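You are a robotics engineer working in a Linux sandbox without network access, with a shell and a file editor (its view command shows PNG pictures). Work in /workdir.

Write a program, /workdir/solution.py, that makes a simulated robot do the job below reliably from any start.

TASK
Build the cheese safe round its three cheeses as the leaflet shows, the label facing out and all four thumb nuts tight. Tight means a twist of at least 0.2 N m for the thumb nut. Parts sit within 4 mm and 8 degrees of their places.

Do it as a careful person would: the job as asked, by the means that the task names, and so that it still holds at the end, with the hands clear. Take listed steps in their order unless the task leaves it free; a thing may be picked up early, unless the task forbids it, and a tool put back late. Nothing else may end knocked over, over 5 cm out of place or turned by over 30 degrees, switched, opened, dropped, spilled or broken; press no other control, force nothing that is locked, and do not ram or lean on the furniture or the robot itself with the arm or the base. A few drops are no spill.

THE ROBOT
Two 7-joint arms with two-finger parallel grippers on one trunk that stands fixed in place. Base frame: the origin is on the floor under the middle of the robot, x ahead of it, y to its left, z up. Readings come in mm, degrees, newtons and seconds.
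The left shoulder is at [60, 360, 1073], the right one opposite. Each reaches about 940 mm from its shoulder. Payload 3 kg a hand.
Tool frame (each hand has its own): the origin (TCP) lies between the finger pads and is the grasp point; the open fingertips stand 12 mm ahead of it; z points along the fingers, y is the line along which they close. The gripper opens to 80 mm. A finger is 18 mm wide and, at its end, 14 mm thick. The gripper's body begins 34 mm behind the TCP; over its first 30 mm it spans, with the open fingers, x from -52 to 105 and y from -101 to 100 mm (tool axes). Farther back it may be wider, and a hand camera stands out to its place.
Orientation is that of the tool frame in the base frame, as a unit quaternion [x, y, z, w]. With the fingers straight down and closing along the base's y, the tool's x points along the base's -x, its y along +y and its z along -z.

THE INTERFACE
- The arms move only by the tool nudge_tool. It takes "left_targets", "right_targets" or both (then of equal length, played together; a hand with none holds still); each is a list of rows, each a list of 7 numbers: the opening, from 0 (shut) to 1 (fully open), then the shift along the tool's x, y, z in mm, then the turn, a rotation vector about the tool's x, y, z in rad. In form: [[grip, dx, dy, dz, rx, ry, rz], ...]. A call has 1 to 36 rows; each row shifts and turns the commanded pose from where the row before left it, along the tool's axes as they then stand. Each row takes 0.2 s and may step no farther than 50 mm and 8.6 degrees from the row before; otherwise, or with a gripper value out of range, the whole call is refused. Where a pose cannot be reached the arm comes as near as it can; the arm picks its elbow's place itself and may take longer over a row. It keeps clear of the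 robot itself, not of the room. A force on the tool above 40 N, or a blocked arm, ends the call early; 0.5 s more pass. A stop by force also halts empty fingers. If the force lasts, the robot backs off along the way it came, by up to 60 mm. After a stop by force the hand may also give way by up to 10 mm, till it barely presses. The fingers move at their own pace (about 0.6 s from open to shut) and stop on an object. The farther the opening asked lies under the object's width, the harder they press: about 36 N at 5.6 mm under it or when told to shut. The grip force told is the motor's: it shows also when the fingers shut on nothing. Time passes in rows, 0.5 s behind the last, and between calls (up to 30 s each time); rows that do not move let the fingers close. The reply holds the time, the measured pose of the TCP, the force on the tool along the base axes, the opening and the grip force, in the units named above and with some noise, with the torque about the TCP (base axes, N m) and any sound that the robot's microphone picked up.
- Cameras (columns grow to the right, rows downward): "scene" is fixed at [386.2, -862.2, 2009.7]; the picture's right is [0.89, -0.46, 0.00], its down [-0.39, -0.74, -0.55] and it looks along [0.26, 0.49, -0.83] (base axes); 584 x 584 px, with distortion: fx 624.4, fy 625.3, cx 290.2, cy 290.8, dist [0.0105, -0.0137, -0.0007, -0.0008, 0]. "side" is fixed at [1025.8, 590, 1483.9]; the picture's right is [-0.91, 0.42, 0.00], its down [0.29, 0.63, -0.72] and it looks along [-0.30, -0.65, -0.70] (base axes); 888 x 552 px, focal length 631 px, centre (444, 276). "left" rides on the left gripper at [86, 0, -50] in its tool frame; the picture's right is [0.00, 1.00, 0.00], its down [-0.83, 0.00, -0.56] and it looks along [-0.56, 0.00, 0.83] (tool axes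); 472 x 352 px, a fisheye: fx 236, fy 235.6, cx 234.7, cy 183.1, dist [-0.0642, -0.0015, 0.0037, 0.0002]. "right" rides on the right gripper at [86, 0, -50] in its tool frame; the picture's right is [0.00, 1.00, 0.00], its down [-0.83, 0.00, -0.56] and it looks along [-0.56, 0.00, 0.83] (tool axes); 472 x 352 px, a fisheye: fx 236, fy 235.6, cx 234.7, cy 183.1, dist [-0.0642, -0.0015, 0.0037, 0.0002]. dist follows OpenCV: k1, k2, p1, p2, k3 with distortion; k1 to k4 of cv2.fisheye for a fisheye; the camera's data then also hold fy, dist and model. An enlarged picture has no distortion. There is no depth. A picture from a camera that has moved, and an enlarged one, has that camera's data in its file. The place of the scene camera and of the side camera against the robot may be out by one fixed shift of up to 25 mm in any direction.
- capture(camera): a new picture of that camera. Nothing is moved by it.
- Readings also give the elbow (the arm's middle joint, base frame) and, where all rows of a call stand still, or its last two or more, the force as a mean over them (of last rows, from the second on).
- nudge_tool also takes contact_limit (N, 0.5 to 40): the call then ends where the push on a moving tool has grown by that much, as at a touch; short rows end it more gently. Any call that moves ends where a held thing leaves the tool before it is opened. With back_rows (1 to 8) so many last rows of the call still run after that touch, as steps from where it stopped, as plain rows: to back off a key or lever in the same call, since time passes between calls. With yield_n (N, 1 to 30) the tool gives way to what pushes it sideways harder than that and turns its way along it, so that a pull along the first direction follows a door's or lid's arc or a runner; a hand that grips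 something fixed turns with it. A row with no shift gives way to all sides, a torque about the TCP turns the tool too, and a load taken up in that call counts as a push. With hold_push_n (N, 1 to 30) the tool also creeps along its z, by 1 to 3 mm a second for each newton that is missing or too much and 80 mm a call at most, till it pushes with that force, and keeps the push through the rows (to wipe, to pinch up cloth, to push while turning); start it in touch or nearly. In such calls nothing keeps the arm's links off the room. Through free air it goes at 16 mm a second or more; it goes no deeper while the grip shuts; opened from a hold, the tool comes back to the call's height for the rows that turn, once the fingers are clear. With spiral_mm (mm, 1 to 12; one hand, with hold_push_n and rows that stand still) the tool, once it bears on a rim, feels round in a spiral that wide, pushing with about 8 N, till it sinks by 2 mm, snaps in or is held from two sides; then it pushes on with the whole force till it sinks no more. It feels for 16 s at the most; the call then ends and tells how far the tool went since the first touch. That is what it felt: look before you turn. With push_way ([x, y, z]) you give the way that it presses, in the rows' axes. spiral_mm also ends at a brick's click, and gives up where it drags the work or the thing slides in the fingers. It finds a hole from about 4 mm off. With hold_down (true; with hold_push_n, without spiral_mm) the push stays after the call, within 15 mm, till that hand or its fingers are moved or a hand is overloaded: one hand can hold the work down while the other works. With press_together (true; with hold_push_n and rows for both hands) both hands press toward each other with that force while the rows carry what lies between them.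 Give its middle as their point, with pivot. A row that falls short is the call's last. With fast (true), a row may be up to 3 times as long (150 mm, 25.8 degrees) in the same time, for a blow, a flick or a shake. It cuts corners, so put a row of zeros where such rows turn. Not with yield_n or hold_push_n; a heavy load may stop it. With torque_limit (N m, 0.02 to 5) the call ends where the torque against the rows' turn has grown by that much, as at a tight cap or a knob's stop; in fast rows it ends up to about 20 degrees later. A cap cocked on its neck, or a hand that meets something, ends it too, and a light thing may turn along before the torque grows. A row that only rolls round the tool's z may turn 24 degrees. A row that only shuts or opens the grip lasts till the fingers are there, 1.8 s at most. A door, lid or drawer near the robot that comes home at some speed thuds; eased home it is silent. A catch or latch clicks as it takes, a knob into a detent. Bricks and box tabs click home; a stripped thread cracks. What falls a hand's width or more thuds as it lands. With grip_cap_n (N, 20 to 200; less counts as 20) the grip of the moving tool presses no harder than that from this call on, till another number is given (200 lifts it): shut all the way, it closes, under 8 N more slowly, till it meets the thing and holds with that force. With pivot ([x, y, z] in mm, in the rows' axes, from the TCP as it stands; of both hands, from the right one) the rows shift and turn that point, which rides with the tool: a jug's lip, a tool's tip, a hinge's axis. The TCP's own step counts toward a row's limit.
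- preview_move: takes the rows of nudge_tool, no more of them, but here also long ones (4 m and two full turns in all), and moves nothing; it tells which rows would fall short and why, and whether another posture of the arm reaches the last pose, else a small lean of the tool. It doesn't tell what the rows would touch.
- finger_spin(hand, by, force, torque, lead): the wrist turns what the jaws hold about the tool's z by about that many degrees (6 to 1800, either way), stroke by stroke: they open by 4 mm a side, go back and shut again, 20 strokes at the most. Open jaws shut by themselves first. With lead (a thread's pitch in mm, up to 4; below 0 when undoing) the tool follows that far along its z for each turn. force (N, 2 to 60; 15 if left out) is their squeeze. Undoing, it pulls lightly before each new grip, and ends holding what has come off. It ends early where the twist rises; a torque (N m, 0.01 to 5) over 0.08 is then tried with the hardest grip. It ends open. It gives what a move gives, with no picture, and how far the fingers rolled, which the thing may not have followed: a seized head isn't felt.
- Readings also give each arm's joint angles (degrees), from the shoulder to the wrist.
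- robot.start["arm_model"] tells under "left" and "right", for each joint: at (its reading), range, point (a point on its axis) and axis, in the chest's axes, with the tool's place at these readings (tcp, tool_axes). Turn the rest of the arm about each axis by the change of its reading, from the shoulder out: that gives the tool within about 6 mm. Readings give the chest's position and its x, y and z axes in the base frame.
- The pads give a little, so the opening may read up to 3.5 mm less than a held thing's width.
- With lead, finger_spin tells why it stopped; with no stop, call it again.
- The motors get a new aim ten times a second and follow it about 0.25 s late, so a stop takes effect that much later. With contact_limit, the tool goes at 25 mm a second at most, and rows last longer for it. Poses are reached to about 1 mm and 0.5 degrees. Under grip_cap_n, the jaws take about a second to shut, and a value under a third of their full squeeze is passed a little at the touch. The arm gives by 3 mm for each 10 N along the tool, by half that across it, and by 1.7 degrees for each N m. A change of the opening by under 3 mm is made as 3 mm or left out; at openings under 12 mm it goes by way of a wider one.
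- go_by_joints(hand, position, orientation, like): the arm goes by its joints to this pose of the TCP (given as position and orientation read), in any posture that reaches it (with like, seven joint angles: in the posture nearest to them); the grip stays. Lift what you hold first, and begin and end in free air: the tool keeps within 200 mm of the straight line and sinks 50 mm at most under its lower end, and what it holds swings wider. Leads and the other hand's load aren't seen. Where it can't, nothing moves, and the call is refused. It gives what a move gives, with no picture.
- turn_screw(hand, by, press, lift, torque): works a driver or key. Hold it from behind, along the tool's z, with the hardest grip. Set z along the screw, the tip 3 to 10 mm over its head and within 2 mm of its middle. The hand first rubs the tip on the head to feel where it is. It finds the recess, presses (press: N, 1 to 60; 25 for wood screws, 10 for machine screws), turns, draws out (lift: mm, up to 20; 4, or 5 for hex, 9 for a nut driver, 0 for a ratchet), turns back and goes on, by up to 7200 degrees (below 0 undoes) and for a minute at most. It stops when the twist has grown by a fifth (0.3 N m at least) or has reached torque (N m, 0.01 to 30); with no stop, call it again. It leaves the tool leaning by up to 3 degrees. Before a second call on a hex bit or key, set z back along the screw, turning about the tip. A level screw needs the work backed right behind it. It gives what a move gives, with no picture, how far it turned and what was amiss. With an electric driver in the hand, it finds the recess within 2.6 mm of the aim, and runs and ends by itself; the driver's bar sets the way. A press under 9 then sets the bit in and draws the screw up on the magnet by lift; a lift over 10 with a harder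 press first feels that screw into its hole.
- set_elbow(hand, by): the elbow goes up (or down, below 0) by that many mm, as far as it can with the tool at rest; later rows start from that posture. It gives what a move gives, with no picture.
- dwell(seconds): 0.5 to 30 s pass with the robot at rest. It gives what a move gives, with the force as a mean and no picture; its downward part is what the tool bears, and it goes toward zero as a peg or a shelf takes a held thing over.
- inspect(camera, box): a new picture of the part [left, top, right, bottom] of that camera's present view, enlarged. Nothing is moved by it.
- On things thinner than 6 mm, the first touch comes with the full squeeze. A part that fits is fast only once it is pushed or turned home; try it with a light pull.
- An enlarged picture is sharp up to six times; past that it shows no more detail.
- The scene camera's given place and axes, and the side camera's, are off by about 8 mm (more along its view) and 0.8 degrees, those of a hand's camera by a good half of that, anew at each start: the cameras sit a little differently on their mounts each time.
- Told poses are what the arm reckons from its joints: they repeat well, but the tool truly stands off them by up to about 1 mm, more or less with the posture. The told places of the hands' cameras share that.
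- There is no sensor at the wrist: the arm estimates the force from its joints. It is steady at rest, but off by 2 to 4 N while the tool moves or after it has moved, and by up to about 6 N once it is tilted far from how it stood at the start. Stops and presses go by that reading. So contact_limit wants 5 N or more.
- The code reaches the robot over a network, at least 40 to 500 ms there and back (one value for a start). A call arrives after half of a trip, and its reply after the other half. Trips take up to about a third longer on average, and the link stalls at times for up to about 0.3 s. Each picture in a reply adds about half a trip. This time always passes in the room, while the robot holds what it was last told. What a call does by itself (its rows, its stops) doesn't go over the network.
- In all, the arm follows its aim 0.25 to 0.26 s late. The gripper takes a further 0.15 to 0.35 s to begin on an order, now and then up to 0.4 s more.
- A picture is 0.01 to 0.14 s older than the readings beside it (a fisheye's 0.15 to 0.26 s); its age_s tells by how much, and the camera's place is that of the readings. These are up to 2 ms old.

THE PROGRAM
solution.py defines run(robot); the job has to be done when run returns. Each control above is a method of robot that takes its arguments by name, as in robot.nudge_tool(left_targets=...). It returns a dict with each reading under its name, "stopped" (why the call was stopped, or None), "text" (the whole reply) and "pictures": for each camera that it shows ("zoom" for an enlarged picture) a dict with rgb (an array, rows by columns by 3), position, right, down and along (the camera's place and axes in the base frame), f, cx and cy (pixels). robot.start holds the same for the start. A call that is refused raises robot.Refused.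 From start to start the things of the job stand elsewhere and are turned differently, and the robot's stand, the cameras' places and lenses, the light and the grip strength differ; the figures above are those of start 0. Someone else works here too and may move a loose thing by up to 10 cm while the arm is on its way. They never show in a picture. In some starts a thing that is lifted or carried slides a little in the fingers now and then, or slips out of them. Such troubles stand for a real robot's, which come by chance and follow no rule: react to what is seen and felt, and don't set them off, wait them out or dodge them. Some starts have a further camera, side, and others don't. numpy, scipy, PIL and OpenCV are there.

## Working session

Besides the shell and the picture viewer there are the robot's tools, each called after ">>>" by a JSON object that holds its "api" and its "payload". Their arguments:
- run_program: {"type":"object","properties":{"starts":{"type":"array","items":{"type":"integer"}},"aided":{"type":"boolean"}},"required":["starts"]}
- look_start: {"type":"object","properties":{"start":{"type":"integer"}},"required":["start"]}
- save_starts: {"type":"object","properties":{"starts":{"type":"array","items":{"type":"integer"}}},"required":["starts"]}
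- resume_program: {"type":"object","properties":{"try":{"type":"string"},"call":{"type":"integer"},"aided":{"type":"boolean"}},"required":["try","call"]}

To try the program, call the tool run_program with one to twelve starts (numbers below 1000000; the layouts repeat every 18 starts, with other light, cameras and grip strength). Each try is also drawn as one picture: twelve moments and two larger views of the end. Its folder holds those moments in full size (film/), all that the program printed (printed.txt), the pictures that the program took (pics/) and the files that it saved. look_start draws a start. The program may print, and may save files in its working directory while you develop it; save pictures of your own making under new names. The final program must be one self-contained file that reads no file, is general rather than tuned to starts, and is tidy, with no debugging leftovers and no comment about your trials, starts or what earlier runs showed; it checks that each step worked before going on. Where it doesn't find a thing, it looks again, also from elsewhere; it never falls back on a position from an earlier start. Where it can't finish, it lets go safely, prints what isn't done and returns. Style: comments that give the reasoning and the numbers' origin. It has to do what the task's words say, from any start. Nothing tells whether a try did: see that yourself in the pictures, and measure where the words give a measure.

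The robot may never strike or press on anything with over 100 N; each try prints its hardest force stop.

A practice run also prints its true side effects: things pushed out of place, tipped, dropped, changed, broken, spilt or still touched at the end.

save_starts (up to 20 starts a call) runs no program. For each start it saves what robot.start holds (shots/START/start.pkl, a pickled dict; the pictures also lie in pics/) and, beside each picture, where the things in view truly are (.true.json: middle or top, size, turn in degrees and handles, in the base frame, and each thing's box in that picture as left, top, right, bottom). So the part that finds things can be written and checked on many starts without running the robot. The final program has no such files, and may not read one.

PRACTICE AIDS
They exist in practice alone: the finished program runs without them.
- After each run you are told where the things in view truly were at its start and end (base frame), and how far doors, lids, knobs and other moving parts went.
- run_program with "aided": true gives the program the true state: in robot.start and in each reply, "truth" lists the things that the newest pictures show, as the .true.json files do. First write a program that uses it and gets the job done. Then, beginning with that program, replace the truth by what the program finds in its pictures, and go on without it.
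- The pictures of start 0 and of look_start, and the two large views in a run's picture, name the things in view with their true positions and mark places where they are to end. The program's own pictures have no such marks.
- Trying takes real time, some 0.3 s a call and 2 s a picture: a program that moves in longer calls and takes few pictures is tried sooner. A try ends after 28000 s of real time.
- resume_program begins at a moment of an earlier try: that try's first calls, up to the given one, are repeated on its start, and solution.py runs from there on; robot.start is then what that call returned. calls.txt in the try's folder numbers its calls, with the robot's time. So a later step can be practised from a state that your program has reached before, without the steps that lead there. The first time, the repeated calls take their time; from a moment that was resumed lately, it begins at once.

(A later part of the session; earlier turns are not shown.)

```bash
cd /workdir && cat /tmp/p4.py; echo ------; cat /tmp/p7.py; echo -----; cat dev/wrapdev.py; cat dev/ed.py; cat dev/build.py
```

```text
exec(open('/workdir/dev/load.py').read())
def mk(cls,d):
    o=cls.__new__(cls); o.__dict__.update(d); return o
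data=[(r,n,k,p,mk(View,dict(v,camera=mk(Camera,v['camera'])))) for r,n,k,p,v in pickle.load(open('/tmp/held.pkl','rb'))]
def flat(p):
    s=to_step(p.pose@rail_grip(p,np.sign(p.pose[0,0])).pose)*(1,0,1,0,1,0)
    return from_step(s)@inverse(rail_grip(p,np.sign(p.pose[0,0])).pose)
Y=spread(0.01,0.7,0.01,0.01,0.01,0.01)
VAR={'a':(spread(0.01,0.7,0.01,0.8,0.01,0.5),(1.5,0.8,0.6)),'b':(spread(0.01,0.7,0.01,0.3,0.01,0.3),(1.0,0.8,0.6)),'c':(spread(0.01,0.7,0.01,0.15,0.01,0.15),(1.0,0.8,0.6)),'y':(Y,(0.8,0.6))}
last=None; res={k:{} for k in VAR}; sup={k:[] for k in VAR}
for r,n,k,pose,v in data:
    if r!=last: print(r)
    last=r; out=[]
    p=Part(k,pose,'right'); p.pose=flat(p)
    fit([v],{p:Y},reach=4); p0=EndFace(v,p).measured_pose()
    if p0 is None: print('none'); continue
    for name,(sig,w) in VAR.items():
        p.pose=p0
        s=fit([v],{p:sig},reach=0,widths=w)[p]; h=p.shape.high[0]*np.sign(p.pose[0,0])
        y=apply(p.pose,np.array([(h,0,0),(-h,0,0),(h,0,123)]))[:,1]
        out.append('%s %.2f [%5.2f %5.2f %5.2f]'%(name,s,*y)); res[name].setdefault(r,[]).append(y); sup[name].append(s)
    if len(res['y'][r])<10 and r[-2:] in '71 75 79 81 82 84 86 88 92 94': print('  ',n,k[:5],' | '.join(out))
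for name in VAR: print(name,np.sqrt(np.mean([np.var(v,0) for v in res[name].values()],0)), np.sqrt(np.mean([np.mean(np.square(v),0) for v in res[name].values()],0)),np.percentile(sup[name],[0,5,50]))
------
exec(open('/workdir/dev/load.py').read())
def mk(cls,d):
    o=cls.__new__(cls); o.__dict__.update(d); return o
def multi(v,p,parts,sig,enough):
    last,best,most=p.pose,p.pose,0
    for aside,lean in product((0,-6,6,-12,12),(0,-3.5,3.5)):
        p.pose=last@shift(y=aside)@turn('x',lean)
        s=fit([v],{p:sig},parts,4)[p]
        if s>most+0.02: best,most=p.pose,s
        if most>enough: break
    p.pose=best; return most
rng=np.random.default_rng(1)
D=[(run,n,i,parts,mk(View,dict(v,camera=mk(Camera,v['camera'])))) for run,n,i,parts,v in pickle.load(open('/tmp/stand.pkl','rb'))]
for name,sig in (('rz.3',spread(10,4,0.3,3,0.1,0.3)),('rz.1',spread(10,4,0.3,3,0.1,0.1))):
  S=[];E=[];t=time.time()
  for run,n,i,parts,v in D:
    parts=[Part(*q) for q in parts]; p=parts[i]; p0=p.pose
    end=np.sign(apply(inverse(p0),v.tool[:3,3])[0]); c=(end*p.shape.high[0],0,123)
    s=multi(v,p,parts,sig,0.8); ref=apply(inverse(p0)@p.pose,c)-c; S.append(s)
    if s<0.7 or run[-2:] in('91','92'): print(run,n,p.kind[:5],'%.2f'%s,errs(p0,p.pose),'corner',ref)
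    p1=p.pose
    if run[-2:] in('91','92'): continue
    p.pose=p0@shift(y=rng.uniform(-12,12))@turn('x',rng.uniform(-4,4))
    s2=multi(v,p,parts,sig,0.8); e=apply(inverse(p0)@p.pose,c)-c-ref; E.append(np.r_[np.abs(e),np.abs(errs(p1,p.pose)[3]),s2])
  print(name,np.percentile(S,[0,5,25,50]),time.time()-t); print(np.percentile(E,[0,5,50,95,100],axis=0))
-----
import os as _os
np.set_printoptions(suppress=True,precision=2,linewidth=200)
_REC=None
def _e(a,b): return to_step(inverse(a)@b)*[1,1,1,57.3,57.3,57.3]
def _p(P): return np.r_[P[:3,3],yaw_of(P),tilt_of(P)]
def _overlay(view,parts,others):
    im=view.rgb.clip(0,255).astype('u1').copy()
    for t in traces_of([view],parts,others,0.6):
        good=t.weight*(np.abs(t.linearise()[0])<np.maximum(.5*t.scale,.7))>.3
        for q,g in zip(t.pixels,good): cv2.circle(im,(int(q[0]*16),int(q[1]*16)),9,(0,255,255) if g else (255,0,255),-1,cv2.LINE_AA,4)
    return im
_fit0=fit
def fit(views,freedoms,others=(),*a,**k):
    before={p:p.pose for p in freedoms}
    r=_fit0(views,freedoms,others,*a,**k)
    if _REC and not _QUIET and 'widths' not in k and not (len(views)==1 and a==() and k.get('reach')==0):
        for p in freedoms: _REC.note('  fit',p.kind,p.hand or '','sup %.2f'%r[p],'d',_e(before[p],p.pose),'at',to_step(inverse(before[p]@inverse(before[p]))@p.pose@turn('x',180))*[1,1,1,57.3,57.3,57.3] if p.hand else _p(p.pose))
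        if views and _REC.n>_SURVEYED[0]:
            ims=[cv2.resize(_overlay(v,list(freedoms),list(dict.fromkeys([*others,*freedoms]))),(472,472)) for v in views]
            _os.makedirs('ov',exist_ok=True); cv2.imwrite(f'ov/{_REC.n:04d}_{list(freedoms)[0].kind.split()[0]}.jpg',np.hstack(ims)[...,::-1],[1,88])
    return r
_SURVEYED=[0]; _QUIET=[]
_mo0=make_out
def make_out(guess,views,others,cargo):
    _QUIET.append(1)
    try: part,sup=_mo0(guess,views,others,cargo)
    finally: _QUIET.pop()
    close=views[0].lens.get('model')!='fisheye' if views else False
    if _REC:
        _REC.note('  make_out','close' if close else 'wide',part.kind,'sup %.2f'%sup,'middle',part.middle,'yaw %.0f tilt %.0f'%(yaw_of(part.pose),tilt_of(part.pose)),'up',part.pose[2,:3])
        if close:
            ims=[cv2.resize(_overlay(v,[part],others),(472,472)) for v in views]
            _os.makedirs('ov',exist_ok=True); cv2.imwrite(f'ov/{_REC.n:04d}_found_{part.kind.split()[0]}.jpg',np.hstack(ims)[...,::-1],[1,88])
    return part,sup
_held0=fit_held
def fit_held(view,part,sigma,others):
    p0=part.pose; r=_held0(view,part,sigma,others)
    if _REC:
        _REC.note('  hold',part.kind,'sup %.2f'%r,'d(tool)',_e(np.eye(4),part.pose@inverse(p0)),'at',_e(np.eye(4),part.pose@turn('x',180)))
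        _os.makedirs('ov',exist_ok=True); cv2.imwrite(f'ov/{_REC.n:04d}_hold_{part.kind.split()[0]}.jpg',cv2.resize(_overlay(view,[part],others),(472,472))[...,::-1],[1,88])
    return r
_mp0,_ms0,_ls0=EndFace.measured_pose,EndFace.moved_since,label_side
_ei0=EndFace.__init__
def _ei(s,view,panel): _ei0(s,view,panel); s.dev=view,panel
def _mp(s):
    r=_mp0(s); view,panel=s.dev
    _REC.note('  endface foot',s.foot(),None if r is None else _e(np.eye(4),r@inverse(s.pose)),'at',None if r is None else _e(np.eye(4),r@inverse(panel.pose@inverse(s.pose)@inverse(rail_grip(panel,np.sign(r[0,0])).pose))))
    return r
def _ms(s,e):
    r=_ms0(s,e); _REC.note('  moved %.2f'%r); return r
EndFace.__init__,EndFace.measured_pose,EndFace.moved_since=_ei,_mp,_ms
def label_side(view,panel):
    r=_ls0(view,panel); pose=view.seen_pose(panel); side=np.sign(inverse(pose)[1,3])
    red=lambda xs: view.colours(to_pixels(view.lens,apply(pose,[(x,3*side,RAIL+z) for x in xs for z in(4,7,10)]))[None])[0,:,0].mean()
    _REC.note('  label',r,'seen side',side,'ratio %.2f'%(red(range(-24,25,3))/red((-46,-42,-38,38,42,46)))); return r
_play0=Rig.play
_CAP=[2700]
def _play(s,rows,**o):
    if s.robot.clock>_CAP[0]: _CAP[0]=1e9; raise Failure('dev time cap')
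    r=_play0(s,rows,**o)
    _REC.note('play',*[f'{a.name[0]}{len(q)} {a.stance(a.pose)} w{a.width} g{s.robot.last.get(a.name+"_grip_force")} F{a.force} M{np.array(s.robot.last[a.name+"_moment"])}' for a,q in rows.items()],o or '',s.robot.last.get('heard') or '')
    return r
Rig.play=_play
class _Pk(_pickle.Pickler):
    def persistent_id(s,o):
        if isinstance(o,Recorder): return 'robot'
        if isinstance(o,Shape):
            for k,v in SHAPES.items():
                if v is o: return 'shape:'+k
            for k,v in TOPPLED.items():
                if v is o: return 'topld:'+k
        if isinstance(o,type) and globals().get(o.__name__) is o: return 'class:'+o.__name__
class _Up(_pickle.Unpickler):
    def persistent_load(s,i):
        return _REC if i=='robot' else SHAPES[i[6:]] if i[:6]=='shape:' else TOPPLED[i[6:]] if i[:6]=='topld:' else globals()[i[6:]]
def run(robot):
    global _REC
    robot=_REC=Recorder(robot); first=0
    if RESUME:
        import io,base64
        first,n0,blob=RESUME; b=_Up(io.BytesIO(base64.b64decode(blob))).load(); robot.n=n0
        if 'left_position' in robot.start:
            for a in b.arms: a.read(robot.start)
    else: b=Builder(robot)
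    steps=b.steps(); import re
    S=int((re.findall(r'start(\d+)$',_os.getcwd())or[-1])[0]); skip=globals().get('SKIPS',{}).get(S,SKIP if not ONLY or S in ONLY else [])
    try:
        for i,(name,step) in enumerate(steps):
            if i<first or name in skip: continue
            if i>=STOP: break
            with open(f'ck{i:02d}.pkl','wb') as f: _Pk(f).dump(b); _pickle.dump(robot.n,f)
            robot.note('=====',i,name); t=robot.clock
            _SURVEYED[0]=10**9 if i==0 else 0
            b.carry_out(step)
            print(i,name,'%.0f'%(robot.clock-t),end='; ')
        with open(f'ck{i if i>=STOP else i+1:02d}.pkl','wb') as f: _Pk(f).dump(b); _pickle.dump(robot.n,f)
        if EXTRA: EXTRA(b,S)
        if STOP>50: b.stand_down(); print('DONE %.0f'%robot.clock)
    except Exception as e:
        robot.note('EXC',_traceback.format_exc()); print('\nFAILED',name,repr(e))
        b.stand_down()
_print0=print
def print(*a,**k):
    _print0(*a,**k)
    if _REC and 'end' not in k and 'file' not in k: _REC.note('PRINT',*a)
def sub(path, pairs):
    path='/workdir/dev/'+path; s=open(path).read()
    for a,b in pairs:
        assert s.count(a)==1,(path,a,s.count(a))
        s=s.replace(a,b)
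    open(path,'w').write(s)
def cut(path,a,b,new):
    path='/workdir/dev/'+path; s=open(path).read(); i=s.index(a); j=s.index(b,i) if b else len(s)
    open(path,'w').write(s[:i]+new+s[j:])
#!/usr/bin/env python3
"""build.py [final] [stop=N] [resume=RUN:step] [skip=a,b] [extra=file]"""
import sys,pickle,base64,pickletools,io
D='/workdir/dev/'; A=dict((a.split('=',1)+[''])[:2] for a in sys.argv[1:])
src=''.join(open(D+f+'.py').read() for f in 'geo shapes vision finder arms routes bench builder'.split())
if 'final' not in A:
    res='None'
    if 'resume' in A:
        run,i=A['resume'].split(':'); raw=open(f'/workdir/runs/{run}/ck{int(i):02d}.pkl','rb').read()
        f=io.BytesIO(raw)
        for op,_,_ in pickletools.genops(f): pass
        n=pickle.load(f); res=repr((int(i),n,base64.b64encode(raw).decode())); print('resume at call',n)
    src+=open(D+'rec.py').read()+open(D+'wrapdev.py').read()
    src+=f"RESUME={res}\nSTOP={A.get('stop',99)}\nSKIP={A.get('skip','').split(',')}\nONLY=[{A.get('only','')}]\nEXTRA=None\n"
    if 'extra' in A: src+=open(D+A['extra']).read()
open('/workdir/solution.py','w').write(src); compile(src,'solution.py','exec')
```

```bash
cd /workdir && cat dev/geo.py | sed -n 1,112p; sed -n 1,60p dev/routes.py; grep -n "class Part" -A45 dev/shapes.py
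```

```text
"""Build the cheese safe round its three cheeses, in the order of its leaflet: base, rack, cheeses,
posts, the three plain panels, the labelled panel, roof, thumb nuts.

All fits have about 1 mm of play, and the cameras sit several times as far off their told places. So the
hand cameras are first calibrated on the base and the roof, and every part is found by fitting its edges
to enlarged pictures: where it stands, how it sits in the fingers, and where it has ended up.

The far rods lie beyond the arms' reach where the base stands at first. So the roof is laid aside and the
base is slid before the right arm, which then sets in every part; the left one passes on what lies too far.

A step that meets with anything unexpected takes the hands off the work, searches for what has moved or
fallen, and begins again from there.
"""

from contextlib import suppress
from functools import cache, partial
from itertools import chain, islice, permutations, product

import cv2
import numpy as np
from scipy.ndimage import gaussian_filter1d
from scipy.sparse import coo_matrix
from scipy.sparse.csgraph import dijkstra
from scipy.spatial.transform import Rotation

# ----------------------------------------------------------------------------
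# Poses: 4 x 4 matrices in the base frame, mm
# ----------------------------------------------------------------------------

UP = np.array([0.0, 0.0, 1.0])


def frame(position=(0, 0, 0), axes=np.eye(3)):
    pose = np.eye(4)
    pose[:3, :3], pose[:3, 3] = axes, position
    return pose


def turn(axis, degrees):
    return frame(axes=Rotation.from_euler(axis, degrees, degrees=True).as_matrix())


def shift(x=0.0, y=0.0, z=0.0):
    return frame((x, y, z))


def placed(x, y, z, yaw):
    return shift(x, y, z) @ turn("z", yaw)


def unit(vectors):
    return vectors / np.linalg.norm(vectors, axis=-1, keepdims=True)


def from_step(step):
    """The pose of a small step: three shifts, then a rotation vector."""
    return frame(step[:3], Rotation.from_rotvec(step[3:]).as_matrix())


def to_step(pose):
    return np.r_[pose[:3, 3], Rotation.from_matrix(pose[:3, :3]).as_rotvec()]


def inverse(pose):
    return frame(-pose[:3, :3].T @ pose[:3, 3], pose[:3, :3].T)


def apply(pose, points):
    return np.asarray(points, float) @ pose[:3, :3].T + pose[:3, 3]


def wrap(degrees):
    return (degrees + 180.0) % 360.0 - 180.0


def yaw_of(pose):
    return float(np.degrees(np.arctan2(pose[1, 0], pose[0, 0])))


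def tilt_of(pose):
    return float(np.degrees(np.arccos(np.clip(pose[2, 2], -1, 1))))


def raised(pose, height):
    return shift(z=height) @ pose


def gap(a, b):
    """Distance (mm) and angle (degrees) between two poses."""
    step = to_step(inverse(a) @ b)
    return float(np.linalg.norm(step[:3])), float(np.degrees(np.linalg.norm(step[3:])))


def between(a, b, share):
    return a @ from_step(share * to_step(inverse(a) @ b))


def corners(low, high):
    return np.array([[x, y, z] for x in (low[0], high[0]) for y in (low[1], high[1])
                     for z in (low[2], high[2])], float)


def box_distances(points, boxes):
    """From each point to the nearest of the boxes; below 0 inside it."""
    outside = np.maximum(boxes[:, 0] - points[:, None], points[:, None] - boxes[:, 1])
    return (np.linalg.norm(np.maximum(outside, 0), axis=2) + np.minimum(outside.max(2), 0)).min(1)


def nearest_box(points, boxes, most):
    """The least of those distances, `most` at most."""
    near = ((points > boxes[:, 0].min(0) - most) & (points < boxes[:, 1].max(0) + most)).all(1)
    return box_distances(points[near], boxes).min(initial=most)


# ----------------------------------------------------------------------------
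# Routes for sliding and for carrying
# ----------------------------------------------------------------------------

ROOM = ((0, -1100), (1200, 900))    # more than the arms can reach
HEADROOM = 20       # under a carried load, which can slide down by about 12 mm before it leaves the fingers


def hand_and_load(opening, held=None):
    return np.vstack([hand_skin(opening)] + ([apply(held.pose, held.shape.skin)] if held else []))


def clearance(tool, opening, cloud, held=None):
    """How near the hand, and what it holds, come to the cloud's points (up to 25 mm)."""
    least = nearest_box(apply(inverse(tool), cloud), hand_boxes(opening), 25.0)
    if held:
        least = nearest_box(apply(inverse(tool @ held.pose), cloud), held.shape.bulk, least)
    return least


def table_clearance(tool, opening, held=None):
    return nearest_box(apply(tool, hand_and_load(opening, held)), TABLE_BLOCK, 25.0)


def forearm_room(arm, places, fingers, cloud):
    """How far the forearm stays, seen from above, from whatever is high enough to meet it."""
    points = arm.forearm(places, fingers)
    tall = cloud[cloud[:, 2] > points[..., 2].min() - 50]
    return room_map(tall, ROOM)(points).min(0) - 55 if len(tall) else np.full(places.shape[:-1], np.inf)


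def is_clear(arm, poses, cloud):
    """Empty fingers take up to a second to reach a new opening, so at first their present one counts too."""
    route = arm.route(poses, 12)
    if not arm.held and any(clearance(pose, arm.width, cloud) < 6 for pose in route[:15]):
        return False
    return all(clearance(pose, arm.span, cloud, arm.held) > 12 and table_clearance(pose, arm.span, arm.held) > 4
               and forearm_room(arm, pose[:3, 3], pose[:3, 2], cloud) > 0 for pose in route)


def room_map(things, area):
    """A function that tells how far points are, seen from above, from the things and from the area's border."""
    low, high = np.array(area)
    free = np.pad(np.ones((high - low) // 2, np.uint8), 1)

    def cells(points):
        index = ((points[..., :2] - low) / 2 + 1).astype(int).clip(0, np.array(free.shape) - 1)
        return index[..., 0], index[..., 1]

    free[cells(things)] = 0
    distances = 2 * cv2.distanceTransform(free, cv2.DIST_L2, 5)
    return lambda points: distances[cells(points)]


def ticks_through(place, low, high):
    """Lattice lines 10 mm apart, in x and in y, that cover an area and cross at the place; and its index among them."""
    before = np.maximum(np.ceil((place[:2] - low) / 10), 0).astype(int)
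    return [np.arange(p - 10 * n, max(p, end) + 10, 10) for p, n, end in zip(place, before, high)], tuple(before)
238:class Part:
239-    """A thing with its pose: in the base frame, or in the tool frame of the hand that holds it."""
240-
241-    def __init__(self, kind, pose, hand=None, shape=None):
242-        self.kind, self.pose, self.hand = kind, pose, hand
243-        self.shape = shape or SHAPES[kind]
244-        self.home = None        # where it last stood on the table, once it has been taken
245-        self.seat = None        # its pose on the base, once it is built in
246-
247-    @property
248-    def place(self):
249-        return self.pose[:3, 3]
250-
251-    @property
252-    def middle(self):
253-        return apply(self.pose, self.shape.middle)
254-
255-    @property
256-    def has_fallen(self):
257-        return tilt_of(self.pose) > 45
258-
259-    def footprint(self):
260-        """A level frame on the table under its middle, and its half lengths in that frame."""
261-        level = placed(*self.middle[:2], TABLE, yaw_of(self.pose))
262-        return level, np.abs(apply(inverse(level) @ self.pose, self.shape.hull)).max(0)[:2]
263-
264-
265-def hand_boxes(opening):
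266-    """The gripper in its tool frame: body, flange, the wrist on whichever side it may be, a box
267-    on the body's back, the camera on its stalk; last, three boxes for each finger."""
268-    boxes = [block(24, 102, -48, -34), block(35, 104, -160, -48), block(46, 46, -170, -95), block(110, 110, -290, -170),
269-             ((-52, -17, -100), (-24, 17, -40)), ((24, -6, -105), (85, 6, -56)), ((74, -13, -80), (110, 13, -39))]
270-    for side in (-1, 1):
271-        boxes.append(block(9, 7, -6, 12, (0, side * (opening / 2 + 7))))
272-        boxes.append(block(10.5, 10, -20, -6, (0, side * (opening / 2 + 11))))
273-        boxes.append(block(10.5, 13, -34, -20, (0, side * (opening / 2 + 14))))
274-    return np.array(boxes, float)
275-
276-
277-@cache
278-def hand_skin(opening):
279-    return skin_of(hand_boxes(opening), spacing=10.0)
```

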